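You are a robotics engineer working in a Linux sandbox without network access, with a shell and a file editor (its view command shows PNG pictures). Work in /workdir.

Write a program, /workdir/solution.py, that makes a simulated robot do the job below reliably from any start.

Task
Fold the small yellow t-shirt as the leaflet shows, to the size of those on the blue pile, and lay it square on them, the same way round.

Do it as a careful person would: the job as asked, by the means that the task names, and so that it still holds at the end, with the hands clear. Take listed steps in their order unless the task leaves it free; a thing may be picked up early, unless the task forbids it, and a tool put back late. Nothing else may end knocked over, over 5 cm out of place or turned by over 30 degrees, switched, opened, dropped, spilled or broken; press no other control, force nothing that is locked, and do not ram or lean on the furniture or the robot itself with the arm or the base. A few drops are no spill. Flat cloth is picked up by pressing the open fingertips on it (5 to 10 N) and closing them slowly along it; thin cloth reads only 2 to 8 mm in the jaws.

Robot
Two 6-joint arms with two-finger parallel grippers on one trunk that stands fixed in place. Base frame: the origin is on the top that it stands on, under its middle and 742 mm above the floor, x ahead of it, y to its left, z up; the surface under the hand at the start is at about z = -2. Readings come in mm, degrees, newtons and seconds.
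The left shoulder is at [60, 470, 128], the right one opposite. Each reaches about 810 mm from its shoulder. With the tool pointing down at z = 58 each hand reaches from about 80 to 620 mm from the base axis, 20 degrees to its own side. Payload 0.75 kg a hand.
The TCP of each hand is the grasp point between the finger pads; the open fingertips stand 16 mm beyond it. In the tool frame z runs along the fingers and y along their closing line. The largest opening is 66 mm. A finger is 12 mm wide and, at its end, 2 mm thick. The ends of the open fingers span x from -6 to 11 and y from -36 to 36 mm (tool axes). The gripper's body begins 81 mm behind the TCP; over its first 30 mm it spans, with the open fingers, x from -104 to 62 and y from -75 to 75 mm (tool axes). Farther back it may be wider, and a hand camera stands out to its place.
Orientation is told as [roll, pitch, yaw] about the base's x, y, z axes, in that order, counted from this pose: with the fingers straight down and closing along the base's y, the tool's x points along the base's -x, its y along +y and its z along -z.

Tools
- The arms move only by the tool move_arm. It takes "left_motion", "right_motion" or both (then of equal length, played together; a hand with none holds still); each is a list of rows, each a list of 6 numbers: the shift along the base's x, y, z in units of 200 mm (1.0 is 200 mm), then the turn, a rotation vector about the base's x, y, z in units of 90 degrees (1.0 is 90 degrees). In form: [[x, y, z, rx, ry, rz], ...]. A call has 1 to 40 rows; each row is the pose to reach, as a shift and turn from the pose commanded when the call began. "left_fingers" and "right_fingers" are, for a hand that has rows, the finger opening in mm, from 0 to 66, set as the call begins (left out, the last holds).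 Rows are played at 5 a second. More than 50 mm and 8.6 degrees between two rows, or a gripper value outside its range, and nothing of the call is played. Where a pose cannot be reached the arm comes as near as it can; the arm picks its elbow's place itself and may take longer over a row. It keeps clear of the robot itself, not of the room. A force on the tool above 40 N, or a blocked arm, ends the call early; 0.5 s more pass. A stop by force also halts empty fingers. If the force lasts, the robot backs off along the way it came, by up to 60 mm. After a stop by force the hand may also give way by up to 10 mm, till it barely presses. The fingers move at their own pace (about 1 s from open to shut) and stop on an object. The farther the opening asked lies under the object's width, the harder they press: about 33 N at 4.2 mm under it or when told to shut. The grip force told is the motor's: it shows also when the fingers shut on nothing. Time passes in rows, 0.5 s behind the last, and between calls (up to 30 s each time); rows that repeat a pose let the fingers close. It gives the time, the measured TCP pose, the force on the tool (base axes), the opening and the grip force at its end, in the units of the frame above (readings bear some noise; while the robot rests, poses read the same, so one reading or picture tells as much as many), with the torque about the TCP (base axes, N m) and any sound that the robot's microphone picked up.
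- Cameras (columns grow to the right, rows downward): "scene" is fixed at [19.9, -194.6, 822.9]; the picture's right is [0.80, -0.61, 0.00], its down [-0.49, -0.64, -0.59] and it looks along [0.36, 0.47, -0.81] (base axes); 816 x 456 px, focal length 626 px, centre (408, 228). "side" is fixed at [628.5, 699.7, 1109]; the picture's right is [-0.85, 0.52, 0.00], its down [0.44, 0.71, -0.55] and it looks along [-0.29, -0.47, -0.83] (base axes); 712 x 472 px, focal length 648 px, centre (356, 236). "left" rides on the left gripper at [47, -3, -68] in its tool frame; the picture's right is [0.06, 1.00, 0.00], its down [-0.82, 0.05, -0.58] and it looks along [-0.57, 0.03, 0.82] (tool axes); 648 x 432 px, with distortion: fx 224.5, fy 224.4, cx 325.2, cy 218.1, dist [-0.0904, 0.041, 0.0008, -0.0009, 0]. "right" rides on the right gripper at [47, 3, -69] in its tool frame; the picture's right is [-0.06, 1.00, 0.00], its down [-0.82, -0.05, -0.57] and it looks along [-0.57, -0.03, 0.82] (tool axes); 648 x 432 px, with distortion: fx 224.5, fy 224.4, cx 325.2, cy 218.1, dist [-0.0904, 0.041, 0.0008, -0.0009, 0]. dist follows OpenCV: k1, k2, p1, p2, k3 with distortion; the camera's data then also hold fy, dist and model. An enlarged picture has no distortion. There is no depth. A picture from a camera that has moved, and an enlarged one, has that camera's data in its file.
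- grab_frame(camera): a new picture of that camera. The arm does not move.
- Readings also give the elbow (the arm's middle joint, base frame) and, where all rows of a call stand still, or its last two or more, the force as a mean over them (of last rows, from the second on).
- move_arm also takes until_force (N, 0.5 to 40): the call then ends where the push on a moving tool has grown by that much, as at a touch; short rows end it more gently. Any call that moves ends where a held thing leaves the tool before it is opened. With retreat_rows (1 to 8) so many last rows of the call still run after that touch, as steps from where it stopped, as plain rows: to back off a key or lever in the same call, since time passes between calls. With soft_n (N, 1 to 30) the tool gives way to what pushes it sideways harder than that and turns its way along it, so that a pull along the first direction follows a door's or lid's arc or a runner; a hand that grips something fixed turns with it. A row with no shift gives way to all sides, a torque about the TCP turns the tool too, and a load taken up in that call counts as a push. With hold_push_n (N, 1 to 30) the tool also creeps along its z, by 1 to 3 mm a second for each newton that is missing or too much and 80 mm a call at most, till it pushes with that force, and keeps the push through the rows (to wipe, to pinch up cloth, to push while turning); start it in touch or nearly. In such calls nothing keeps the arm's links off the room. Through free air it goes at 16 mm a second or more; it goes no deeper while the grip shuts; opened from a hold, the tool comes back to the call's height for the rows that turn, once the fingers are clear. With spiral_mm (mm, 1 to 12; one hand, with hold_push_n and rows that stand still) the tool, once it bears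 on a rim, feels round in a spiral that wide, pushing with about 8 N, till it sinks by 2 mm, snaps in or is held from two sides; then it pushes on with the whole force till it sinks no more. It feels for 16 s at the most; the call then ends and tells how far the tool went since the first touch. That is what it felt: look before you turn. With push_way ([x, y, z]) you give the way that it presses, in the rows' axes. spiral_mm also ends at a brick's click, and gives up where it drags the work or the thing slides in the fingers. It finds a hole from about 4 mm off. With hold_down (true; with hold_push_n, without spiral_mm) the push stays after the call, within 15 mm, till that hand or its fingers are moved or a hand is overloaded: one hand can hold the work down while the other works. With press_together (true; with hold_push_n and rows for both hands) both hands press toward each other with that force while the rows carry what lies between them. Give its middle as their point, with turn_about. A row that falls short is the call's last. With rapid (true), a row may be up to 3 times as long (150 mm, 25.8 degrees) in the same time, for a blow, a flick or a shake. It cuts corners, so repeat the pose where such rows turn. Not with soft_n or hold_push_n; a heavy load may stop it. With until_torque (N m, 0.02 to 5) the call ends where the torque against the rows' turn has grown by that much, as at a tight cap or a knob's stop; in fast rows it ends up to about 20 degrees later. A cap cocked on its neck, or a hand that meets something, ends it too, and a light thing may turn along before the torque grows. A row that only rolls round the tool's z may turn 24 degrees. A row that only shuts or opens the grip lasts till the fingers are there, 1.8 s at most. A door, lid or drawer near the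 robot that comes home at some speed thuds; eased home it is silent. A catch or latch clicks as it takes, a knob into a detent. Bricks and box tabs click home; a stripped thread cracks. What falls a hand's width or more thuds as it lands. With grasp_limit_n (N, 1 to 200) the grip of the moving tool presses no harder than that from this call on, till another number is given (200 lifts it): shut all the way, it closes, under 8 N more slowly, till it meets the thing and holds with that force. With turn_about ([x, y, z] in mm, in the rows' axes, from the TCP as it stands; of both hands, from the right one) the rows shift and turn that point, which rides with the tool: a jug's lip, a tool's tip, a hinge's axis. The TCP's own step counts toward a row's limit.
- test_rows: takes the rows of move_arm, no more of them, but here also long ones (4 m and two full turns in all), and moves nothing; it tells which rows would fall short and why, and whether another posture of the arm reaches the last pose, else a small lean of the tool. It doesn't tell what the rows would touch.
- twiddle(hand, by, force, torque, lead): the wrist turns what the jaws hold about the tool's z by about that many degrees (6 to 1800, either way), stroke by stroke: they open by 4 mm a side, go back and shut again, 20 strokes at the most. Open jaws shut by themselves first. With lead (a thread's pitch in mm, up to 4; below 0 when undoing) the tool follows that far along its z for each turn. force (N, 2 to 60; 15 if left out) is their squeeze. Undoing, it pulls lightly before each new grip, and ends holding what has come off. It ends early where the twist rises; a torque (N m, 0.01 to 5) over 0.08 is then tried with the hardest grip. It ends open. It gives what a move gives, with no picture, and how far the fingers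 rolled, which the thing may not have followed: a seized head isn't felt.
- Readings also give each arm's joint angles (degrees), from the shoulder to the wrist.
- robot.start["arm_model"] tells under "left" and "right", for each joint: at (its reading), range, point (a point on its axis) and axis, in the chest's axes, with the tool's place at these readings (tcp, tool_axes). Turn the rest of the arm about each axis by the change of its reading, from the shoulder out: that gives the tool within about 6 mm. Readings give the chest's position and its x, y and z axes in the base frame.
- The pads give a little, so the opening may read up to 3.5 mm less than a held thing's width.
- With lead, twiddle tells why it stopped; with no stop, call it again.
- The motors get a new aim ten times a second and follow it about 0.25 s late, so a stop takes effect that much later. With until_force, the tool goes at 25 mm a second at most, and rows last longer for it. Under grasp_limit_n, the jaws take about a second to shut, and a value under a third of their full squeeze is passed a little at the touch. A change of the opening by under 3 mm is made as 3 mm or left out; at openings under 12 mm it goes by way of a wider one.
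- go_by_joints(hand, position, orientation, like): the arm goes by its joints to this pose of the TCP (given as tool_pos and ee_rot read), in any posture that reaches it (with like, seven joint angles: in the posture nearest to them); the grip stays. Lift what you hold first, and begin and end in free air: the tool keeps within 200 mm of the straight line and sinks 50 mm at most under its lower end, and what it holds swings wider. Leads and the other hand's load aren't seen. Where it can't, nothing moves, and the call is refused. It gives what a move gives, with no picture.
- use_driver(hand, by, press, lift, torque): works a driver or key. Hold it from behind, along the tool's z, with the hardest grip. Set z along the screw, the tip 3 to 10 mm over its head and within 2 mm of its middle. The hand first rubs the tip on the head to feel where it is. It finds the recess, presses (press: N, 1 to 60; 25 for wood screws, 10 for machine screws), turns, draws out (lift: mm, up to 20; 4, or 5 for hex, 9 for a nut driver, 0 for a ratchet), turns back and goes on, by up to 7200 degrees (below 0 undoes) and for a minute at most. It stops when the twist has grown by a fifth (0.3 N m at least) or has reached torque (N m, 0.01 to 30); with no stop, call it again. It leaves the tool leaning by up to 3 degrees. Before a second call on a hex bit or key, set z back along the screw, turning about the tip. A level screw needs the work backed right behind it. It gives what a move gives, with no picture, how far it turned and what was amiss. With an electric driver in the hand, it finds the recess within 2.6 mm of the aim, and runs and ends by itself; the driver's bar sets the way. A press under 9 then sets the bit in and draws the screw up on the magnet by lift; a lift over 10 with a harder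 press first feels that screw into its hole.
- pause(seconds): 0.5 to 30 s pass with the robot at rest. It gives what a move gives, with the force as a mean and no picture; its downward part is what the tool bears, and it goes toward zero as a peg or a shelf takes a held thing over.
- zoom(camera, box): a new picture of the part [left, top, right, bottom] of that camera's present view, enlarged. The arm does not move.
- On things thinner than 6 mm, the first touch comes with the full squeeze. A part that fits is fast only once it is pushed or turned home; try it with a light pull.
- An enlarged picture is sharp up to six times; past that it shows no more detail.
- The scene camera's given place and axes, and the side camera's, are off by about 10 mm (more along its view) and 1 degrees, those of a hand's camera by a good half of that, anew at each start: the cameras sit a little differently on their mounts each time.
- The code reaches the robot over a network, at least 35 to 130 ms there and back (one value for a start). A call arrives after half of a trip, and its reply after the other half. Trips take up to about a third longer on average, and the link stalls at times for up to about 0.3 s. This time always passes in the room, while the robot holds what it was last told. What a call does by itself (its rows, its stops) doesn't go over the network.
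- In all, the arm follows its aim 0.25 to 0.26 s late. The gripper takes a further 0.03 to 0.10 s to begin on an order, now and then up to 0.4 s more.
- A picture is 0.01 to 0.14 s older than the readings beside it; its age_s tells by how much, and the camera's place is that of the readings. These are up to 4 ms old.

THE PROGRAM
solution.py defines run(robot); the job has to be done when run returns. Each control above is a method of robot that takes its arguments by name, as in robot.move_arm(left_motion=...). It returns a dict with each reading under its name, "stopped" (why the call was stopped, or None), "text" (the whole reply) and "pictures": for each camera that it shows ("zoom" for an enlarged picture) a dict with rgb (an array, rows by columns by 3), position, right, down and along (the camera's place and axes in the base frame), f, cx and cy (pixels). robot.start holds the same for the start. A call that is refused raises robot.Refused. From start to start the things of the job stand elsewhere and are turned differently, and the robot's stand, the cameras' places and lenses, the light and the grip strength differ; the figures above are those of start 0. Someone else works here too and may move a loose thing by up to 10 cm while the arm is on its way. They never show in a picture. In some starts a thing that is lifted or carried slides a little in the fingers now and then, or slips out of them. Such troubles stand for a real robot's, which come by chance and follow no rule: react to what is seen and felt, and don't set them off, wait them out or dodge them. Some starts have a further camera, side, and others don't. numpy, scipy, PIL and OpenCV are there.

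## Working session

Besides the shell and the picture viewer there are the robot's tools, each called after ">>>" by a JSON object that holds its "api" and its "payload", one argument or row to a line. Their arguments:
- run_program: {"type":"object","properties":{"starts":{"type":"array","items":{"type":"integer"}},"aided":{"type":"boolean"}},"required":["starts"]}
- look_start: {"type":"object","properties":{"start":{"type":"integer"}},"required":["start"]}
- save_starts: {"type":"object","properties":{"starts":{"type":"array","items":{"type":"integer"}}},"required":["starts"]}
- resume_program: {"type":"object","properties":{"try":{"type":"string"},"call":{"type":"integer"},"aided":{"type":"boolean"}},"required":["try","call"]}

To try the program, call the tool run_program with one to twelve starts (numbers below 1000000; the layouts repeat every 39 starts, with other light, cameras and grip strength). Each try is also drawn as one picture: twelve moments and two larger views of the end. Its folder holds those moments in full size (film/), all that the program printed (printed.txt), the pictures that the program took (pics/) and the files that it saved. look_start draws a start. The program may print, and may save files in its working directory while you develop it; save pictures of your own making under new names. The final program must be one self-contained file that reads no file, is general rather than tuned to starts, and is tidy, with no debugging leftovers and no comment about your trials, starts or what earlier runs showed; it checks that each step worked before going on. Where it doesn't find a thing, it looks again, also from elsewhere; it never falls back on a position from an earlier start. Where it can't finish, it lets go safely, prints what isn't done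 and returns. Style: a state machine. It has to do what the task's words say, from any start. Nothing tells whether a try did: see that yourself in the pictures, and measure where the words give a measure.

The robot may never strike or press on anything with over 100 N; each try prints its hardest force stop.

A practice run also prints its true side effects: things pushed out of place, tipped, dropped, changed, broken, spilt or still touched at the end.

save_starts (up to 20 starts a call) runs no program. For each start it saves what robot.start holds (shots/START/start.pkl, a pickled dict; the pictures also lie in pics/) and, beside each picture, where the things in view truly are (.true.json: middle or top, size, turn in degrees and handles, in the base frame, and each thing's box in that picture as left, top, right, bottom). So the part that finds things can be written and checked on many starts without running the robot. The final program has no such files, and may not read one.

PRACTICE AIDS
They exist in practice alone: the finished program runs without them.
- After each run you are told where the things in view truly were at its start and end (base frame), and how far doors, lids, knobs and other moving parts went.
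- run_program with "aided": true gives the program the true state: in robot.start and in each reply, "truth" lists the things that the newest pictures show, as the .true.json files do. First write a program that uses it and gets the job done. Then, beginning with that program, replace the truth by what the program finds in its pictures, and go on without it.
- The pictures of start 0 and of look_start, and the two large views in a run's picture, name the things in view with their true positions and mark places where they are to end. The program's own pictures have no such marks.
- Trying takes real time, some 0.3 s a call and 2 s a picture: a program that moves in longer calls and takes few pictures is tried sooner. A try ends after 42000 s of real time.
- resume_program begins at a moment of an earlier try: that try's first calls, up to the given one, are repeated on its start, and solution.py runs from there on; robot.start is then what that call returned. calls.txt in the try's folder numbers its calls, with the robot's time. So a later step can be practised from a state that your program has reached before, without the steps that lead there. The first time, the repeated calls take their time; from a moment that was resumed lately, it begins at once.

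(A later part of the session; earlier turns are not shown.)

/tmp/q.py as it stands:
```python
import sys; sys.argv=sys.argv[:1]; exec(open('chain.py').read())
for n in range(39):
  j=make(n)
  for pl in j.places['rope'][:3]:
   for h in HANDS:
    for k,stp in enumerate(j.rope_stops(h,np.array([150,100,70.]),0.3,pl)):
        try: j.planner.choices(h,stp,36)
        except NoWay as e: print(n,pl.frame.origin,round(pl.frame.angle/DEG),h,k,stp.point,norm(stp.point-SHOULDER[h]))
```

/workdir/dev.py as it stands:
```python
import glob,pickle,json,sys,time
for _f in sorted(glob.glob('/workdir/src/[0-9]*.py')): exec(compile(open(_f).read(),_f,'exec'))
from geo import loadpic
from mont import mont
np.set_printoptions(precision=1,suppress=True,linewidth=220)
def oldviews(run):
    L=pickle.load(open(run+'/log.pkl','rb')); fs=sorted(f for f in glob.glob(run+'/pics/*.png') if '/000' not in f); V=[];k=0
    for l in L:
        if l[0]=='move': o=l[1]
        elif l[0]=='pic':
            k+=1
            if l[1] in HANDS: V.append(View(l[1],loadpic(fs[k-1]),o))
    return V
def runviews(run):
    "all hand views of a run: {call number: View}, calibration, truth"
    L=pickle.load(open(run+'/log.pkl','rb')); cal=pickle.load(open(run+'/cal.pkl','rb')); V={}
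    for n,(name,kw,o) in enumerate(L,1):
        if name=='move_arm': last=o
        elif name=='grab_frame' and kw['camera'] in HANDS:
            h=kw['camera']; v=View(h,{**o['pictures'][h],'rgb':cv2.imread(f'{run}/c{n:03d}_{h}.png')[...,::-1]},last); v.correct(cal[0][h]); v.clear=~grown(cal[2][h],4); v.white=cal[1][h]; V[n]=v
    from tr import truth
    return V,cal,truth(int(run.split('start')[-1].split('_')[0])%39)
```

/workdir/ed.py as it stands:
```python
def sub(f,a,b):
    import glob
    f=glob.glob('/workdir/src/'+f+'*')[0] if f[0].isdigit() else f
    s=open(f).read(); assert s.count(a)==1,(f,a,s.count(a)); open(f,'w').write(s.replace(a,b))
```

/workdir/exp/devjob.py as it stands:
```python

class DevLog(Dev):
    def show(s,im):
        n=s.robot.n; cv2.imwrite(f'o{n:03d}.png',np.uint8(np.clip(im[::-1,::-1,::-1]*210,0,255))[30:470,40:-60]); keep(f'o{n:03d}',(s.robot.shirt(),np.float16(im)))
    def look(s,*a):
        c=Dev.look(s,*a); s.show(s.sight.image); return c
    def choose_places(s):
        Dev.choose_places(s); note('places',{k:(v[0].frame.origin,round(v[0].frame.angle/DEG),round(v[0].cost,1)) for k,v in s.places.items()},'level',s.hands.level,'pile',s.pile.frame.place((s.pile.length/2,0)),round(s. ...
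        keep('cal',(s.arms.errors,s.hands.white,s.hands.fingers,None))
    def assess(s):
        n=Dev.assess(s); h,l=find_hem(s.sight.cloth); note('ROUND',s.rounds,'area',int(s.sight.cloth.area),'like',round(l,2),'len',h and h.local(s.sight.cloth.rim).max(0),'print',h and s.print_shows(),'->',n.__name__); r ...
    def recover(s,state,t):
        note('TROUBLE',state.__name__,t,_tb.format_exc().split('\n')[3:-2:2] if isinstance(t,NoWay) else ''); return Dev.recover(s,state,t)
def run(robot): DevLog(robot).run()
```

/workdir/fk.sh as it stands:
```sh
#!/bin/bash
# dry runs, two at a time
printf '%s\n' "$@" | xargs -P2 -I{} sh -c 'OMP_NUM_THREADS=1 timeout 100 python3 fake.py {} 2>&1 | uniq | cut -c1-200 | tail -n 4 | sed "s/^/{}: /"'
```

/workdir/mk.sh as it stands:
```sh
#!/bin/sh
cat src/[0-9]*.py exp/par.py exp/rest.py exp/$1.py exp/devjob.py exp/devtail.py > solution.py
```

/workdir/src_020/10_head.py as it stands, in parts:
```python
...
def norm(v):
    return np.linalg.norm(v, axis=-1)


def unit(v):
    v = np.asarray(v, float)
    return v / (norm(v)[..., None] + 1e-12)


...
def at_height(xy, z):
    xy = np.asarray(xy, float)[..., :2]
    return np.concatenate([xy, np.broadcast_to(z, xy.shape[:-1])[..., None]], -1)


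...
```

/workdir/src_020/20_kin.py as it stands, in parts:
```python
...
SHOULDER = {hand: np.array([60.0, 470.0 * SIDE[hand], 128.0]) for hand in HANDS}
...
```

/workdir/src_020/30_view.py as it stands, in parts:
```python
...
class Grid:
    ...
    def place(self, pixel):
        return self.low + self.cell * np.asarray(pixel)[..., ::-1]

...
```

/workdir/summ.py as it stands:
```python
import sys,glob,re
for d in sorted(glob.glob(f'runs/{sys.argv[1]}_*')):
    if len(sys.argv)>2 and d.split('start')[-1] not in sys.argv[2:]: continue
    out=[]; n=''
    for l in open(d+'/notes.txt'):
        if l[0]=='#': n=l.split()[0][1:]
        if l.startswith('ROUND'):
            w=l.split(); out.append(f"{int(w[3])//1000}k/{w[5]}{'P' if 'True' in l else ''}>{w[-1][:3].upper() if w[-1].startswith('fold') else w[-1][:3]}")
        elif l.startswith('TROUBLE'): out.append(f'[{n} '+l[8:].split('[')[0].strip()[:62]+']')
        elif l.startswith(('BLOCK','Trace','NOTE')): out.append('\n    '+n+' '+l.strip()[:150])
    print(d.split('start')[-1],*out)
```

```bash
cd /workdir && python3 - <<'E'
from ed import sub
sub('80','''        too_far = max(0.0, norm(place.frame.place((0, -270 * side)) - SHOULDER[hand][:2]) - 605)
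        top = at_height(place.frame.place((0, (too_far - 270) * side)), 535)
''','''        reach = place.frame.place((0, -270 * side)) - SHOULDER[hand][:2]
        too_far = max(0.0, norm(reach) - 615)
        top = at_height(SHOULDER[hand][:2] + reach - too_far * unit(reach), 535)
''')
E
sed -i 's/^  j=make(n)/  if scene(n)[0] is None: continue\n  j=make(n)/' /tmp/q.py; time python3 /tmp/q.py 2>&1 | tail -20; ./mk.sh e10 && ./fk.sh 1288 1291 1306 1310 1323 1287 1295 1303
```

```text
1288: 1288 1 time 226
1291: 1291 4 time 224
1306: 1306 19 time 196
1310: 1310 23 time 243
1287: 1287 0 time 212
1323: 1323 36 time 234
1295: 1295 8 time 210
1303: 1303 16 time 184
real	1m39.083s
user	1m32.646s
sys	0m6.066s
```

```bash
cd /workdir && rm -rf src_020 && cp -r src src_020 && grep -h TROUBLE /tmp/f_start{1288,1291,1306,1310,1323,1287,1295,1303}/notes.txt | sort | uniq -c
```

```text
(no output)
```

>>> {"api": "run_program", "payload": {
  "starts": [1288,1291,1293,1299,1306,1310,1323,1287,1295,1289,1303,1320],
  "aided": true
}}

```text
start 1288: the program ran to its end; ended at 394 s after 280 calls; force stops 0; side effects: none; picture: runs/020_start1288/film.png
truly, at the start (base frame, mm): small yellow t-shirt middle [271.0, 56.0, 17.0], its own corners (two of the hem, then the upper outer ends) [[223.0, 28.0, -2.0], [275.0, 63.0, -4.0], [311.0, -2.0, -4.0], [215.0, 166.0, -4.0]], the middle of its top edge [313.0, 96.0, -3.0], 22% lying open; leaflet middle [564.0, -31.0, 127.0], turned -97.0 degrees; folded blue t-shirt middle [107.0, -246.0, 26.0], turned -86.0 degrees; folded blue t-shirt middle [106.0, -257.0, 5.0], turned -89.0 degrees
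truly, at the end (base frame, mm): small yellow t-shirt middle [100.0, -264.0, 59.0], its own corners (two of the hem, then the upper outer ends) [[61.0, -205.0, 38.0], [179.0, -241.0, 44.0], [152.0, -253.0, 51.0], [98.0, -312.0, 50.0]], the middle of its top edge [212.0, -224.0, 38.0], 21% lying open; folded blue t-shirt middle [107.0, -246.0, 26.0], turned -86.0 degrees; folded blue t-shirt middle [106.0, -257.0, 5.0], turned -89.0 degrees

start 1291: the program ran to its end; ended at 497 s after 334 calls; force stops 0; side effects: none; picture: runs/020_start1291/film.png
truly, at the start (base frame, mm): small yellow t-shirt middle [246.0, 32.0, 15.0], its own corners (two of the hem, then the upper outer ends) [[191.0, 19.0, -4.0], [251.0, 37.0, -5.0], [265.0, -36.0, -6.0], [226.0, 153.0, -5.0]], the middle of its top edge [298.0, 57.0, -5.0], 22% lying open; leaflet middle [492.0, 9.0, 126.0], turned -102.0 degrees; folded blue t-shirt middle [123.0, -211.0, 24.0], turned -83.0 degrees; folded blue t-shirt middle [125.0, -213.0, 3.0], turned -85.0 degrees
truly, at the end (base frame, mm): small yellow t-shirt middle [107.0, -210.0, 64.0], its own corners (two of the hem, then the upper outer ends) [[137.0, -209.0, 36.0], [211.0, -250.0, 56.0], [109.0, -199.0, 84.0], [105.0, -189.0, 53.0]], the middle of its top edge [162.0, -115.0, 53.0], 19% lying open; folded blue t-shirt middle [123.0, -211.0, 24.0], turned -83.0 degrees; folded blue t-shirt middle [125.0, -213.0, 3.0], turned -85.0 degrees

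start 1293: the program ran to its end; ended at 407 s after 282 calls; force stops 1, the hardest at 47 N; side effects: none; picture: runs/020_start1293/film.png
truly, at the start (base frame, mm): small yellow t-shirt middle [264.0, 90.0, 21.0], its own corners (two of the hem, then the upper outer ends) [[218.0, 59.0, 3.0], [267.0, 97.0, 1.0], [307.0, 35.0, 1.0], [201.0, 196.0, 1.0]], the middle of its top edge [303.0, 133.0, 1.0], 22% lying open; folded blue t-shirt middle [263.0, -234.0, 31.0], turned -97.0 degrees; folded blue t-shirt middle [261.0, -248.0, 10.0], turned -100.0 degrees; leaflet middle [611.0, 92.0, 132.0], turned -101.0 degrees
truly, at the end (base frame, mm): small yellow t-shirt middle [262.0, -233.0, 56.0], its own corners (two of the hem, then the upper outer ends) [[366.0, -227.0, 61.0], [335.0, -276.0, 50.0], [296.0, -184.0, 56.0], [208.0, -249.0, 53.0]], the middle of its top edge [357.0, -233.0, 72.0], 24% lying open; folded blue t-shirt middle [268.0, -234.0, 31.0], turned -99.0 degrees; folded blue t-shirt middle [265.0, -246.0, 10.0], turned -102.0 degrees

start 1299: the program ran to its end; ended at 273 s after 223 calls; force stops 0; side effects: none; picture: runs/020_start1299/film.png
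truly, at the start (base frame, mm): small yellow t-shirt middle [225.0, 131.0, 21.0], its own corners (two of the hem, then the upper outer ends) [[176.0, 105.0, 2.0], [229.0, 137.0, 1.0], [262.0, 72.0, 0.0], [174.0, 243.0, 1.0]], the middle of its top edge [269.0, 169.0, 1.0], 21% lying open; folded blue t-shirt middle [165.0, -208.0, 30.0], turned -92.0 degrees; leaflet middle [586.0, 135.0, 132.0], turned -85.0 degrees; folded blue t-shirt middle [164.0, -217.0, 9.0], turned -95.0 degrees
truly, at the end (base frame, mm): small yellow t-shirt middle [222.0, 149.0, 5.0], its own corners (two of the hem, then the upper outer ends) [[442.0, 293.0, 1.0], [432.0, -14.0, 12.0], [93.0, -58.0, 16.0], [122.0, 375.0, 10.0]], the middle of its top edge [97.0, 168.0, 4.0], 81% lying open; folded blue t-shirt middle [165.0, -208.0, 30.0], turned -92.0 degrees; folded blue t-shirt middle [164.0, -217.0, 9.0], turned -95.0 degrees
spread_by_sleeves: stopped in row 7 (left hand): the arm was blocked (arm near 
spread_by_sleeves: stopped in row 9 (left hand): the arm was blocked (arm near 
spread_by_sleeves: the left hand did not get there
spread_by_sleeves: the left hand did not get there
spread_by_sleeves: the left hand did not get there

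start 1306: the program ran to its end; ended at 352 s after 253 calls; force stops 0; side effects: none; picture: runs/020_start1306/film.png
truly, at the start (base frame, mm): small yellow t-shirt middle [188.0, 23.0, 20.0], its own corners (two of the hem, then the upper outer ends) [[147.0, -14.0, 1.0], [190.0, 30.0, 0.0], [238.0, -26.0, -1.0], [112.0, 120.0, 0.0]], the middle of its top edge [221.0, 71.0, 0.0], 22% lying open; folded blue t-shirt middle [240.0, -256.0, 29.0], turned -93.0 degrees; folded blue t-shirt middle [242.0, -263.0, 8.0], turned -95.0 degrees; leaflet middle [582.0, -81.0, 131.0], turned -90.0 degrees
truly, at the end (base frame, mm): small yellow t-shirt middle [222.0, 162.0, 9.0], its own corners (two of the hem, then the upper outer ends) [[312.0, 429.0, 7.0], [231.0, 156.0, 27.0], [218.0, -52.0, 2.0], [276.0, 96.0, -1.0]], the middle of its top edge [229.0, 2.0, 6.0], 39% lying open; folded blue t-shirt middle [240.0, -256.0, 29.0], turned -93.0 degrees; folded blue t-shirt middle [242.0, -263.0, 8.0], turned -95.0 degrees
spread_by_sleeves: the left hand did not get there
fold_hem: the hands cannot get at the shirt where it lies

start 1310: the program ran to its end; ended at 412 s after 272 calls; force stops 1, the hardest at 52 N; side effects: none; picture: runs/020_start1310/film.png
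truly, at the start (base frame, mm): small yellow t-shirt middle [196.0, 37.0, 18.0], its own corners (two of the hem, then the upper outer ends) [[153.0, 1.0, 0.0], [198.0, 44.0, -2.0], [244.0, -14.0, -2.0], [123.0, 136.0, -2.0]], the middle of its top edge [231.0, 83.0, -1.0], 22% lying open; leaflet middle [446.0, 192.0, 129.0], turned -93.0 degrees; folded blue t-shirt middle [106.0, -237.0, 28.0], turned -109.0 degrees; folded blue t-shirt middle [100.0, -240.0, 7.0], turned -111.0 degrees
truly, at the end (base frame, mm): small yellow t-shirt middle [101.0, -250.0, 56.0], its own corners (two of the hem, then the upper outer ends) [[195.0, -262.0, 56.0], [176.0, -317.0, 50.0], [126.0, -207.0, 56.0], [50.0, -295.0, 68.0]], the middle of its top edge [171.0, -253.0, 72.0], 23% lying open; leaflet middle [449.0, 192.0, 129.0], turned -93.0 degrees; folded blue t-shirt middle [108.0, -237.0, 28.0], turned -109.0 degrees; folded blue t-shirt middle [102.0, -239.0, 7.0], turned -112.0 degrees

start 1323: the program ran to its end; ended at 324 s after 228 calls; force stops 0; side effects: none; picture: runs/020_start1323/film.png
truly, at the start (base frame, mm): small yellow t-shirt middle [295.0, 64.0, 17.0], its own corners (two of the hem, then the upper outer ends) [[240.0, 65.0, -2.0], [302.0, 67.0, -3.0], [298.0, -6.0, -4.0], [306.0, 186.0, -3.0]], the middle of its top edge [352.0, 75.0, -3.0], 22% lying open; folded blue t-shirt middle [197.0, -262.0, 26.0], turned -93.0 degrees; folded blue t-shirt middle [195.0, -272.0, 5.0], turned -96.0 degrees; leaflet middle [585.0, 33.0, 128.0], turned -111.0 degrees
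truly, at the end (base frame, mm): small yellow t-shirt middle [190.0, -220.0, 41.0], its own corners (two of the hem, then the upper outer ends) [[111.0, -64.0, -2.0], [216.0, -114.0, 4.0], [173.0, -353.0, 38.0], [213.0, -220.0, 44.0]], the middle of its top edge [321.0, -286.0, 34.0], 34% lying open; folded blue t-shirt middle [197.0, -262.0, 26.0], turned -93.0 degrees; folded blue t-shirt middle [195.0, -272.0, 5.0], turned -96.0 degrees

start 1287: the program ran to its end; ended at 331 s after 254 calls; force stops 1, the hardest at 48 N; side effects: none; picture: runs/020_start1287/film.png
truly, at the start (base frame, mm): small yellow t-shirt middle [314.0, 142.0, 20.0], its own corners (two of the hem, then the upper outer ends) [[269.0, 108.0, 1.0], [317.0, 148.0, 0.0], [359.0, 88.0, -1.0], [247.0, 245.0, -1.0]], the middle of its top edge [351.0, 186.0, 0.0], 22% lying open; folded blue t-shirt middle [251.0, -131.0, 29.0], turned -92.0 degrees; folded blue t-shirt middle [249.0, -141.0, 8.0], turned -95.0 degrees; leaflet middle [580.0, 76.0, 131.0], turned -99.0 degrees
truly, at the end (base frame, mm): small yellow t-shirt middle [286.0, 327.0, 6.0], its own corners (two of the hem, then the upper outer ends) [[546.0, 351.0, 0.0], [375.0, 78.0, 0.0], [86.0, 224.0, -1.0], [241.0, 477.0, -1.0]], the middle of its top edge [251.0, 380.0, 0.0], 73% lying open; folded blue t-shirt middle [251.0, -131.0, 29.0], turned -92.0 degrees; folded blue t-shirt middle [249.0, -141.0, 8.0], turned -95.0 degrees
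spread_by_sleeves: the fingers feel nothing under them

start 1295: the program ran to its end; ended at 367 s after 322 calls; force stops 0; side effects: none; picture: runs/020_start1295/film.png
truly, at the start (base frame, mm): small yellow t-shirt middle [208.0, 214.0, 18.0], its own corners (two of the hem, then the upper outer ends) [[154.0, 201.0, 0.0], [213.0, 219.0, -2.0], [228.0, 147.0, -2.0], [188.0, 335.0, -2.0]], the middle of its top edge [260.0, 239.0, -2.0], 22% lying open; leaflet middle [617.0, 196.0, 129.0], turned -97.0 degrees; folded blue t-shirt middle [280.0, -120.0, 28.0], turned -74.0 degrees; folded blue t-shirt middle [283.0, -122.0, 7.0], turned -77.0 degrees
truly, at the end (base frame, mm): small yellow t-shirt middle [266.0, 262.0, 3.0], its own corners (two of the hem, then the upper outer ends) [[390.0, 88.0, -2.0], [117.0, 19.0, 13.0], [374.0, 220.0, 9.0], [410.0, 437.0, -2.0]], the middle of its top edge [263.0, 455.0, 3.0], 63% lying open; folded blue t-shirt middle [280.0, -120.0, 28.0], turned -74.0 degrees; folded blue t-shirt middle [283.0, -122.0, 7.0], turned -77.0 degrees; leaflet middle [617.0, 196.0, 129.0], turned -97.0 degrees
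spread_by_ends: the fingers feel nothing under them
spread_by_ends: the fingers feel nothing under them
spread_by_ends: the fingers feel nothing under them
spread_by_ends: the fingers feel nothing under them
spread_by_ends: the fingers feel nothing under them
spread_by_ends: the fingers feel nothing under them
spread_by_ends: the fingers feel nothing under them
spread_by_ends: the fingers feel nothing under them
spread_by_ends: the fingers feel nothing under them

start 1289: the program ran to its end; ended at 317 s after 241 calls; force stops 0; side effects: none; picture: runs/020_start1289/film.png
truly, at the start (base frame, mm): small yellow t-shirt middle [124.0, -120.0, 18.0], its own corners (two of the hem, then the upper outer ends) [[180.0, -112.0, -1.0], [119.0, -124.0, -2.0], [110.0, -51.0, -3.0], [135.0, -243.0, -2.0]], the middle of its top edge [71.0, -141.0, -2.0], 22% lying open; folded blue t-shirt middle [212.0, 210.0, 27.0], turned 82.0 degrees; folded blue t-shirt middle [215.0, 220.0, 6.0], turned 80.0 degrees
truly, at the end (base frame, mm): small yellow t-shirt middle [274.0, -90.0, -1.0], its own corners (two of the hem, then the upper outer ends) [[27.0, -194.0, 10.0], [84.0, 105.0, 6.0], [448.0, 59.0, -3.0], [342.0, -346.0, -1.0]], the middle of its top edge [448.0, -122.0, -29.0], 95% lying open; folded blue t-shirt middle [212.0, 210.0, 27.0], turned 82.0 degrees; folded blue t-shirt middle [215.0, 220.0, 6.0], turned 80.0 degrees

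start 1303: the program ran to its end; ended at 404 s after 289 calls; force stops 0; side effects: none; picture: runs/020_start1303/film.png
truly, at the start (base frame, mm): small yellow t-shirt middle [138.0, -112.0, 13.0], its own corners (two of the hem, then the upper outer ends) [[192.0, -101.0, -6.0], [133.0, -117.0, -7.0], [120.0, -44.0, -8.0], [154.0, -234.0, -7.0]], the middle of its top edge [85.0, -136.0, -7.0], 22% lying open; folded blue t-shirt middle [154.0, 226.0, 22.0], turned 62.0 degrees; folded blue t-shirt middle [160.0, 227.0, 1.0], turned 60.0 degrees
truly, at the end (base frame, mm): small yellow t-shirt middle [167.0, 232.0, 45.0], its own corners (two of the hem, then the upper outer ends) [[233.0, 92.0, -1.0], [71.0, 332.0, 30.0], [161.0, 225.0, 46.0], [104.0, 284.0, 38.0]], the middle of its top edge [76.0, 324.0, 53.0], 29% lying open; folded blue t-shirt middle [154.0, 226.0, 22.0], turned 62.0 degrees; folded blue t-shirt middle [160.0, 227.0, 1.0], turned 60.0 degrees
spread_by_ends: the right hand did not get there
carry_to_pile: the left hand did not get there

start 1320: the program ran to its end; ended at 489 s after 336 calls; force stops 1, the hardest at 54 N; side effects: none; picture: runs/020_start1320/film.png
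truly, at the start (base frame, mm): small yellow t-shirt middle [248.0, -10.0, 21.0], its own corners (two of the hem, then the upper outer ends) [[193.0, -22.0, 2.0], [253.0, -6.0, 1.0], [267.0, -78.0, 0.0], [229.0, 111.0, 1.0]], the middle of its top edge [300.0, 14.0, 1.0], 22% lying open; leaflet middle [500.0, 145.0, 132.0], turned -84.0 degrees; folded blue t-shirt middle [45.0, -247.0, 30.0], turned -80.0 degrees; folded blue t-shirt middle [47.0, -249.0, 9.0], turned -83.0 degrees
truly, at the end (base frame, mm): small yellow t-shirt middle [51.0, -217.0, 60.0], its own corners (two of the hem, then the upper outer ends) [[154.0, -190.0, 58.0], [156.0, -280.0, 57.0], [67.0, -153.0, 56.0], [10.0, -273.0, 56.0]], the middle of its top edge [96.0, -149.0, 70.0], 25% lying open; folded blue t-shirt middle [71.0, -227.0, 30.0], turned -91.0 degrees; folded blue t-shirt middle [70.0, -234.0, 9.0], turned -93.0 degrees; leaflet middle [508.0, 139.0, 132.0], turned -85.0 degrees
```

```bash
cd /workdir && python3 summ.py 020 2>&1 | cut -c1-210 | head -230; cat crop.py st.py sh.sh
```

```text
1287 
     NOTE ridge 0 seq False 30k/0.0>str 75k/0.31P>spr 96k/0.32P>spr 106k/0.99>smo 
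    96 NOTE wipe 1 
    101 NOTE slide [464.9 197.4] 164 to [453.5 145.4] 170 115k/0.97>spr 121k/0.98>smo 
    133 NOTE wipe 0 
    138 NOTE slide [463.6 213.7] 165 to [459.7 153.8] 171 113k/0.95>spr [167 spread_by_sleeves the fingers feel nothing under them] 113k/0.96>smo 
    175 NOTE wipe 1 
    180 NOTE slide [442.9 158.5] 165 to [458.9 118.5] 165 116k/0.96>lay 
    217 NOTE slide [425.2 205.1] -169 to [455.1 123.6] -193 133k/0.99>ass 129k/0.99>spr 129k/0.96>spr 129k/0.96>fin
1288 
     NOTE ridge 1.5707963267948966 seq False 30k/0.0>str 68k/0.0P>spr 108k/0.96>smo 
    80 NOTE wipe 0 
    86 NOTE slide [441.   45.8] 166 to [465.   69.8] 166 122k/0.96>spr 117k/0.96>smo 
    117 NOTE wipe 1 
    121 NOTE slide [451.8  44.2] 164 to [472.3  80.2] 170 115k/0.96>spr 113k/0.97>smo 
    154 NOTE wipe 0 
    158 NOTE slide [456.6  51.6] 163 to [469.5  71.6] 169 110k/0.95>lay 137k/0.94>FOL 
    198 NOTE slide [491.6 104. ] 179 to [491.6 -48. ] 179 
    217 NOTE slide [483.4 -65. ] 179 to [483.4 -49. ] 179 
    232 NOTE slide [487.2 -46.8] 178 to [511.2 -38.8] 178 
    232 BLOCK strip [487.2 -46.8] 177.8 [411.4 151.9  16.2  20.5] 
    252 BLOCK packet [329.8 -31.6] -179.1 [235.7 148.6   9.6   8.8] 
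    254 BLOCK laid [ 11.9 -21.6] 6.1 [218.3 151.2   3.9  10.7] 
    254 BLOCK pile [   3.2 -253.2] 3.2 [216.8 177.6   3.9   5.8]
1289 
     NOTE ridge 1.5707963267948966 seq False 29k/0.0>str 62k/0.24>spr 60k/0.1>spr 113k/0.98>smo 
    88 NOTE wipe 1 
    93 NOTE slide [ 65.2 -39.3] -16 to [  23.8 -131.8] -22 129k/0.97>spr 120k/0.99>smo 
    126 NOTE wipe 0 116k/0.97>spr 110k/0.97>smo 
    156 NOTE wipe 1 
    161 NOTE slide [ 48.3 -49.9] -15 to [  22.7 -134.4] -21 107k/0.97>lay 142k/0.96>spr 117k/0.99>smo 
    213 NOTE wipe 0 
    218 NOTE slide [ 46.1 -40.9] -17 to [  21.  -133.6] -23 111k/0.91>lay 111k/0.91>fin
1291 
     NOTE ridge 0 seq False 30k/0.0>str 59k/0.0>spr 95k/0.44P>spr 107k/0.98>smo 
    98 NOTE wipe 1 
    103 NOTE slide [473.6 178.3] 162 to [470.8 134.1] 168 116k/0.98>spr 108k/0.98>smo 
    135 NOTE wipe 0 
    139 NOTE slide [481.7 206. ] 165 to [457.7 118. ] 165 113k/0.95>spr 129k/0.97>spr 114k/0.98>smo 
    190 NOTE wipe 1 
    194 NOTE slide [486.6 214.8] 165 to [462.6 118.8] 165 109k/0.93>lay 
    225 NOTE slide [466.3 162.2] -172 to [467.4 121.2] -184 136k/0.96>ass 134k/0.96>FOL 
    249 NOTE slide [465.6 135. ] 179 to [458.3 173. ] 209 
    267 NOTE slide [478.8 151.4] 199 to [470.4  55.6] 169 
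    285 NOTE slide [456.2 139.7] 195 to [512.2 139.7] 195 
    285 BLOCK strip [456.2 139.7] -164.6 [382.7 148.9  17.7  28.6] 
    306 BLOCK packet [355.5  78.7] -171.6 [242.5 168.9  11.2  46.6] 
    308 BLOCK laid [ 33.  -27.5] 16.3 [178.8 196.3   8.6  19.9] 
    308 BLOCK pile [  18.8 -227.5] 7.8 [216.9 177.9   5.3   6.1]
1293 
     NOTE ridge 1.5707963267948966 seq True 30k/0.0>str 51k/0.0>spr 94k/0.4P>spr 106k/0.97>smo 
    86 NOTE wipe 0 125k/0.96>spr 130k/0.99>spr 129k/0.98>spr 112k/0.96>smo 
    149 NOTE wipe 1 107k/0.94>spr 110k/0.98>smo 
    177 NOTE wipe 0 100k/0.91>lay 139k/0.97>FOL 
    218 NOTE slide [474.5 116.4] -182 to [461.2 154.7] -152 
    241 NOTE slide [472.4 136.6] -157 to [467.2  44.7] -193 
    259 NOTE slide [467.8 104.9] -181 to [515.8 104.9] -181 
    259 BLOCK strip [467.8 104.9] 179.3 [407.7 177.1  14.5  26.4] 
    279 BLOCK packet [341.9 114.6] -179.7 [231.  176.3  12.4  13.9] 
    281 BLOCK laid [22.9 -7.3] 9.2 [198.2 193.7  13.9  19.4] 
    281 BLOCK pile [ 159.6 -222.7] -7.2 [216.8 177.8   5.4   6.1]
1295 
     NOTE ridge 1.5707963267948966 seq True 28k/0.0>str 65k/0.03>spr 89k/0.41P>spr [85 spread_by_ends the fingers feel nothing under them] 89k/0.4P>spr [111 spread_by_ends the fingers feel nothing under them] 8
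1299 
     NOTE ridge 1.5707963267948966 seq False 30k/0.0>str 65k/0.73P>spr 99k/0.35P>spr 110k/0.95>smo 
    84 NOTE wipe 1 
    88 NOTE slide [426.1  51.8] 163 to [450.2 132. ] 175 123k/0.92>spr 130k/0.94>spr 119k/0.95>smo 
    156 NOTE wipe 0 
    160 NOTE slide [425.   30.7] 159 to [453.9 130.6] 177 120k/0.95>spr [175 spread_by_sleeves stopped in row 7 (left hand): the arm was bl] 121k/0.95>spr [184 spread_by_sleeves stopped in row 9 (left hand): th
1303 
     NOTE ridge 0 seq False 28k/0.0>str 58k/0.0>spr [55 spread_by_ends the right hand did not get there] 58k/0.0>spr 106k/0.98>smo 
    81 NOTE wipe 0 116k/0.95>spr 123k/0.95>smo 
    115 NOTE wipe 1 
    120 NOTE slide [ 54.  -48.2] -16 to [  30.  -144.2] -16 127k/0.97>spr 129k/0.97>spr 109k/0.97>smo 
    170 NOTE wipe 0 105k/0.95>lay 
    207 NOTE slide [ 47.1 -90.2] -4 to [ 38.5 -97.9] -16 139k/0.97>ass 138k/0.96>FOL 
    231 NOTE slide [  38.7 -100.5] -16 to [ 65.7 -23.5] -28 
    268 NOTE slide [ 61.2 -38.8] -26 to [-2.8 57.2] -26 
    268 BLOCK strip [ 61.2 -38.8] -25.9 [413.4 143.2  16.7  36.1] [286 carry_to_pile the left hand did not get there] 33k/0.0>fin
1306 
     NOTE ridge 0 seq False 29k/0.0>str 75k/0.72P>spr 91k/0.39P>spr 108k/0.97>smo 
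    82 NOTE wipe 0 
    88 NOTE slide [446.   67.7] 165 to [462.   91.7] 165 123k/0.98>spr [103 spread_by_sleeves the left hand did not get there] 123k/0.97>spr 131k/0.96>spr 124k/0.98>smo 
    153 NOTE wipe 1 
    158 NOTE slide [444.4  50.3] 163 to [465.4  94.2] 169 135k/0.95>FOL 
    183 NOTE slide [458.6  87.8] 168 to [369.7 -72.3] 144 
    211 BLOCK strip [347.7 -17.3] 151.5 [373.7 136.5  21.3  25.2] [211 fold_hem the hands cannot get at the shirt where it lies] 50k/0.05>str 53k/0.23>str 51k/0.07>str 51k/0.07>fin
1310 
     NOTE ridge 1.5707963267948966 seq True 30k/0.0>str 61k/0.0>spr 102k/0.51P>spr 112k/0.97>smo 
    104 NOTE wipe 1 
    109 NOTE slide [414.9  26.5] 165 to [453.5 123. ] 177 123k/0.97>spr 115k/0.95>smo 
    137 NOTE wipe 0 
    141 NOTE slide [401.   46.1] 165 to [455.1 126.6] 177 
    158 NOTE slide [446.2 130.8] 179 to [454.2 138.8] 179 132k/0.96>ass 135k/0.96>FOL 
    182 NOTE slide [448.8 137.7] 179 to [370.3 -46. ] 149 
    208 NOTE slide [381.4 -18.4] 161 to [405.4  29.6] 161 
    224 NOTE slide [413.3  28.2] 159 to [509.3  28.2] 159 
    224 BLOCK strip [413.3  28.2] 158.9 [425.2 178.2  13.9  18.2] 
    244 BLOCK packet [324.6  97.8] 159.6 [227.1 181.6   6.9  13.5] 
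    246 BLOCK laid [ 30.9 -13.1] 2.5 [181.7 193.3   4.2   8.2] 
    246 BLOCK pile [   4.2 -203.4] -18.0 [216.3 177.6   4.7   5.6]
1320 
     NOTE ridge 1.5707963267948966 seq True 30k/0.0>str 69k/0.0P>str 56k/0.0>spr 124k/0.92P>tur 59k/0.0>spr 110k/0.57P>spr 109k/0.99>smo 
    149 NOTE wipe 1 
    153 NOTE slide [466.8  61.4] -174 to [474.8 133.4] -174 128k/0.99>spr 129k/0.99>spr 117k/0.99>smo 
    202 NOTE wipe 0 
    206 NOTE slide [462.1  79.4] -174 to [487.2  90.9] -180 
    221 NOTE slide [474.4  94.8] -177 to [482.4 110.8] -177 135k/0.96>ass 137k/0.97>FOL 
    244 NOTE slide [483.3 109. ] -177 to [491.3 -11. ] -177 
    268 NOTE slide [487.8  -0.2] -172 to [450.5 -15.5] -202 
    289 NOTE slide [459.4  -1.8] -199 to [507.4  -1.8] -199 
    289 BLOCK strip [459.4  -1.8] 161.3 [416.1 170.5  19.4  23.5] 
    308 BLOCK packet [331.2  55. ] 161.2 [232.3 174.5  12.3  20.4] 
    310 BLOCK laid [43.5 42.8] -14.1 [203.5 200.4   4.8   7.1] 
    310 BLOCK pile [ -69.2 -268. ] 10.1 [217.8 178.5   3.8   5.2]
1323 
     NOTE ridge 1.5707963267948966 seq False 28k/0.0>str 53k/0.0>spr 108k/0.96>smo 
    88 NOTE wipe 0 131k/0.95>spr 127k/0.97>smo 
    116 NOTE wipe 1 139k/0.97>FOL 
    144 NOTE slide [474.2  98.1] 178 to [490.2 -69.9] 178 
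    164 NOTE slide [488.1 -92.9] 169 to [490.8 -48. ] 175 
    182 NOTE slide [497.1 -56. ] 172 to [513.1 -56. ] 172 
    182 BLOCK strip [497.1 -56. ] 172.2 [416.1 168.5  17.5  31.9] 
    200 BLOCK packet [336.4 -28.4] 175.7 [239.8 174.5  10.5   9.7] 
    202 BLOCK laid [ 18.2 132. ] -45.6 [297.8 168.2  31.6  32.2] 
    202 BLOCK pile [  91.4 -258.6] -3.2 [216.  175.3   5.3   4.8]
# crop.py run cols size start/oNNN ... : views cropped about the shirt, 500 mm wide unless W=
import sys,cv2,numpy as np,glob,pickle,os
exec(open('dev.py').read())
run,cols,px=sys.argv[1],int(sys.argv[2]),int(sys.argv[3]); ims=[]; Wd=float(os.environ.get('W',540))
for f in sys.argv[4:]:
  s,ns=f.split('/'); fs=sorted(glob.glob(f'runs/{run}_*{s}*/o*.pkl'))
  if '-' in ns: a,b=map(int,ns.split('-')); fs=[g for g in fs if a<=int(g[-7:-4])<=b]
  elif ns=='last': fs=fs[-1:]
  else: fs=[g for g in fs if int(g[-7:-4]) in map(int,ns.split(','))]
  for g in fs:
    t,im=pickle.load(open(g,'rb')); im=np.float32(im); m=largest_part(grown(is_yellow(im),-2)); P=MAP.xy[m]; c=(P.min(0)+P.max(0))/2
    G=Grid(c-Wd/2,c+Wd/2-1e-3,Wd/px); a=cv2.remap(im,np.float32(MAP.pixel(G.xy)),None,cv2.INTER_LINEAR); a=np.uint8(np.clip(a[...,::-1]*210,0,255)).copy()
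    if t and os.environ.get('T'):
        for k,p in enumerate(t['own_corners']): cv2.circle(a,tuple(np.int_(G.pixel(p)).tolist()),3,[(255,0,0),(255,0,0),(0,0,255),(0,0,255)][k],-1)
    if os.environ.get('G'):
        L=pickle.load(open(os.path.dirname(g)+'/log.pkl','rb'))
        for nm,kw,o in L[int(g[-7:-4]):]:
            if nm=='grab_frame' and kw['camera'] in HANDS: break
            if 'hold_push_n' in kw:
                for h in HANDS:
                    if h+'_motion' in kw:
                        e=pickle.load(open(os.path.dirname(g)+'/cal.pkl','rb'))[0][h]; p,A=forward(h,inverse(h,*read_pose(o,h))+e[:6]); q=np.int_(G.pixel([p+17*A[:,1],p-17*A[:,1]])).tolist()
                        cv2.line(a,q[0],q[1],(0,200,0) if o[h+'_gripper_width']>.7 else (255,0,255),2)
    a=np.ascontiguousarray(a[::-1,::-1][:px,:px]); cv2.putText(a,s+' '+g[-7:-4],(2,12),0,.4,(0,0,255),1); ims.append(a)
while len(ims)%cols: ims.append(ims[0]*0)
cv2.imwrite(os.environ.get('O','v/a.png'),np.vstack([np.hstack(ims[i:i+cols]) for i in range(0,len(ims),cols)]))
# st.py RUN START : map crops in one row, scene pictures below
import sys,os,glob,cv2,numpy as np
r,s=sys.argv[1:3]; n=len(glob.glob(f'runs/{r}_start{s}/o*.pkl'))
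os.system(f'G=1 T=1 W={os.environ.get("W",480)} O=v/a.png python3 crop.py {r} 5 360 {s}/0-999')
a=cv2.imread('v/a.png'); x0,y0=map(int,os.environ.get('XY','230,170').split(','))
ims=[cv2.resize(cv2.imread(f)[y0:y0+260,x0:x0+390],(600,400),interpolation=cv2.INTER_CUBIC) for f in sorted(glob.glob(f'runs/{r}_start{s}/c*scene.png'))]
while len(ims)%3: ims.append(ims[0]*0)
cv2.imwrite('v/a.png',np.vstack([a]+[np.hstack(ims[i:i+3]) for i in range(0,len(ims),3)]))
#!/bin/bash
awk -v a=$3 -v b=$4 '/^#/{n=substr($1,2)+0} n>=a&&n<=b' runs/$1_*$2*/notes.txt | grep -v " pic \|stops so far" | sed 's/  */ /g;s/ rows//;s/[0-9.]*s\/[0-9]* //;s/\[ /[/g;s/, /,/g' | sed "s,array,,g" | grep -v "^ *[~^]\|^ *File\|^places" | cut -c1-140
```

```bash
cd /workdir && G=1 T=1 W=620 O=v/a.png python3 crop.py 020 7 270 1323/0-140 1320/140-240 1310/100-180 1306/80-170 1288/78-190 | tail -1
```

```text
(no output)
```

View /workdir/v/a.png

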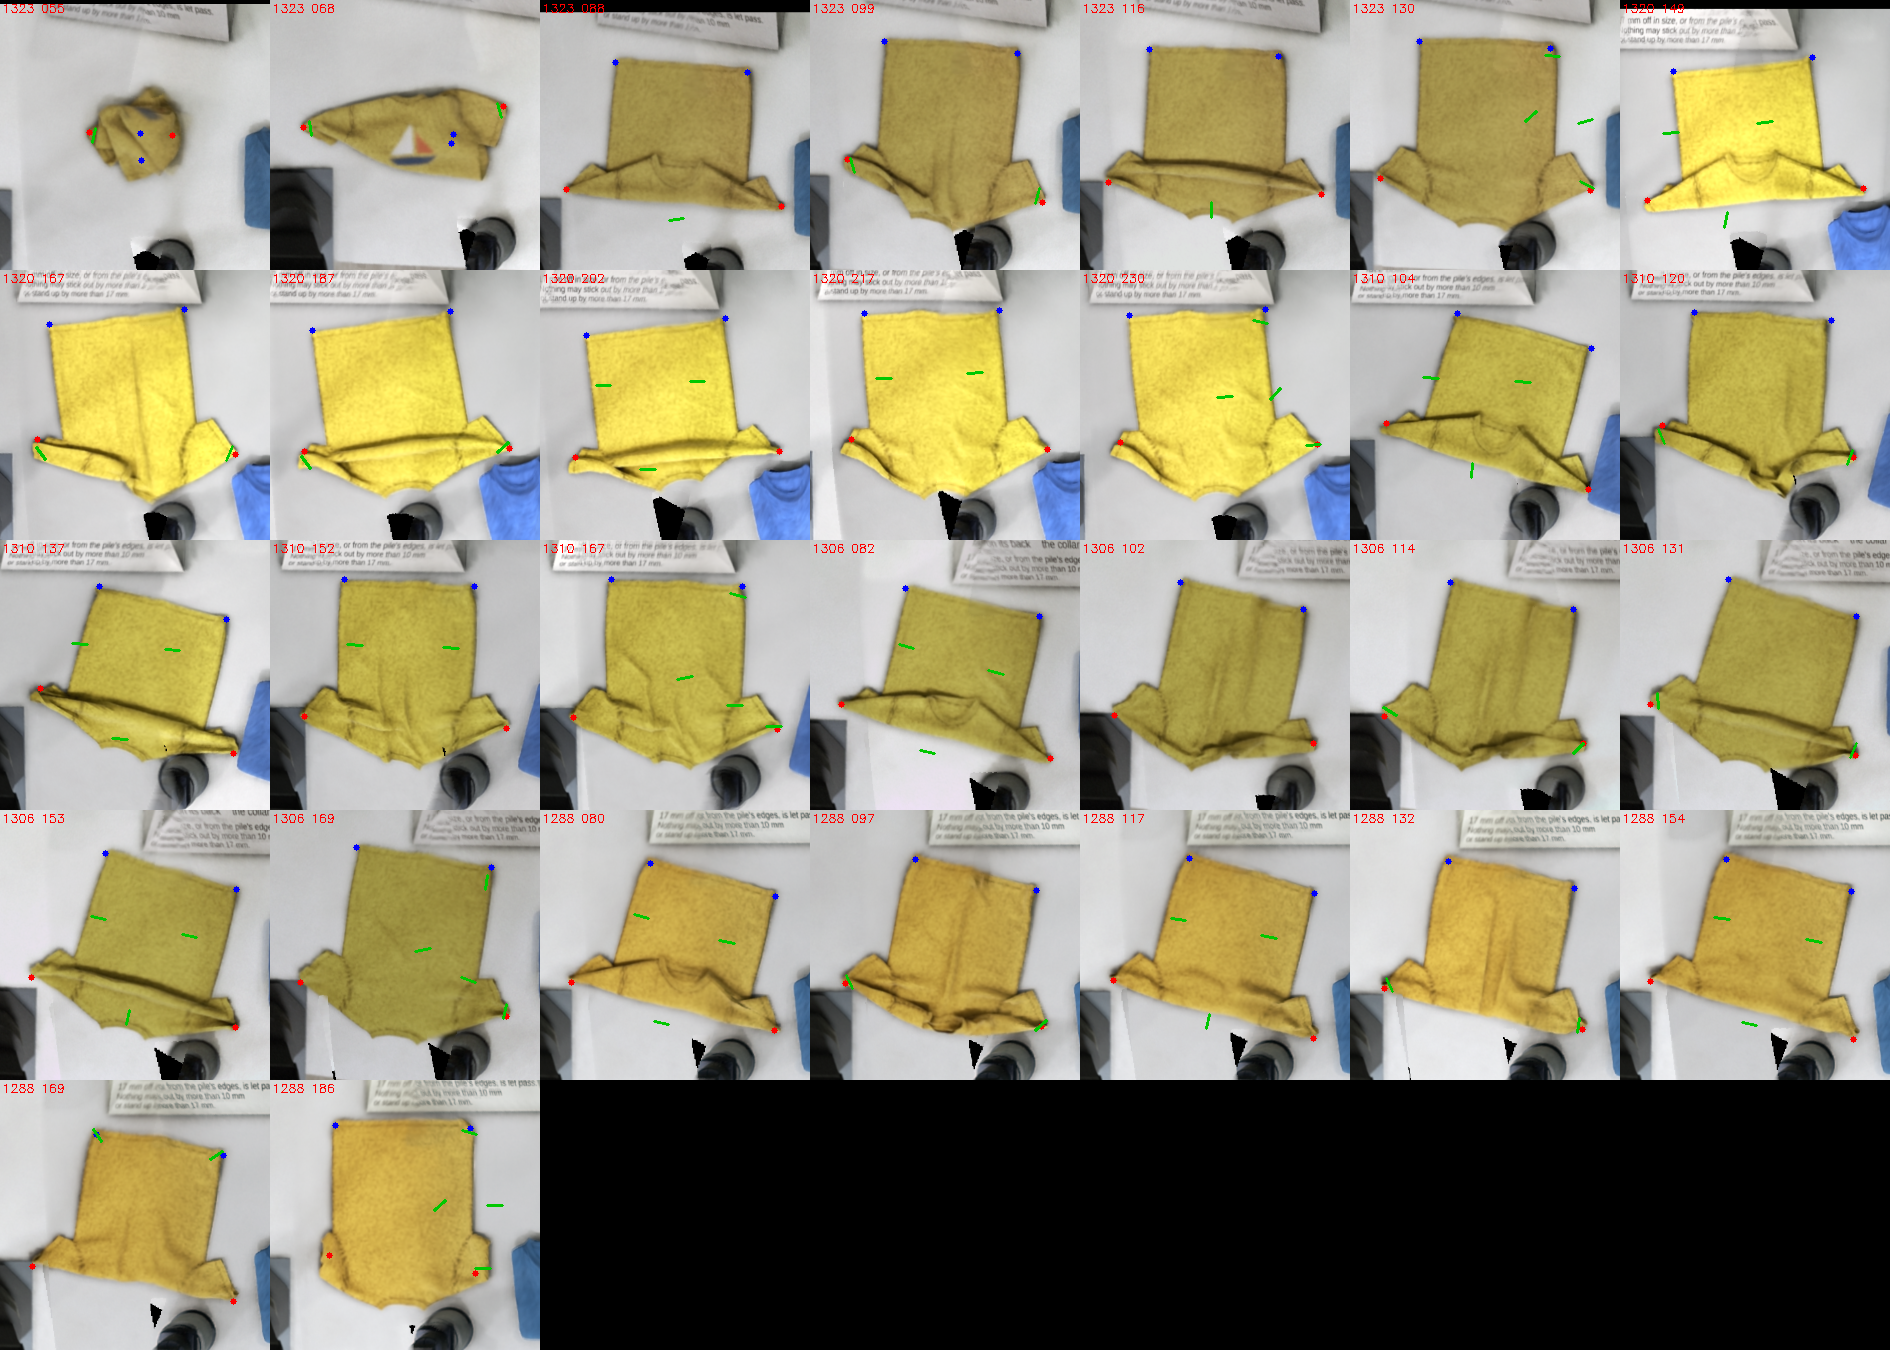

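```bash
cd /workdir && G=1 T=1 W=540 O=v/a.png python3 crop.py 020 5 330 1323/130-999 1320/230-999 1310/167-999 1293/205-999 1288/186-999 | tail -1
```

```text
(no output)
```

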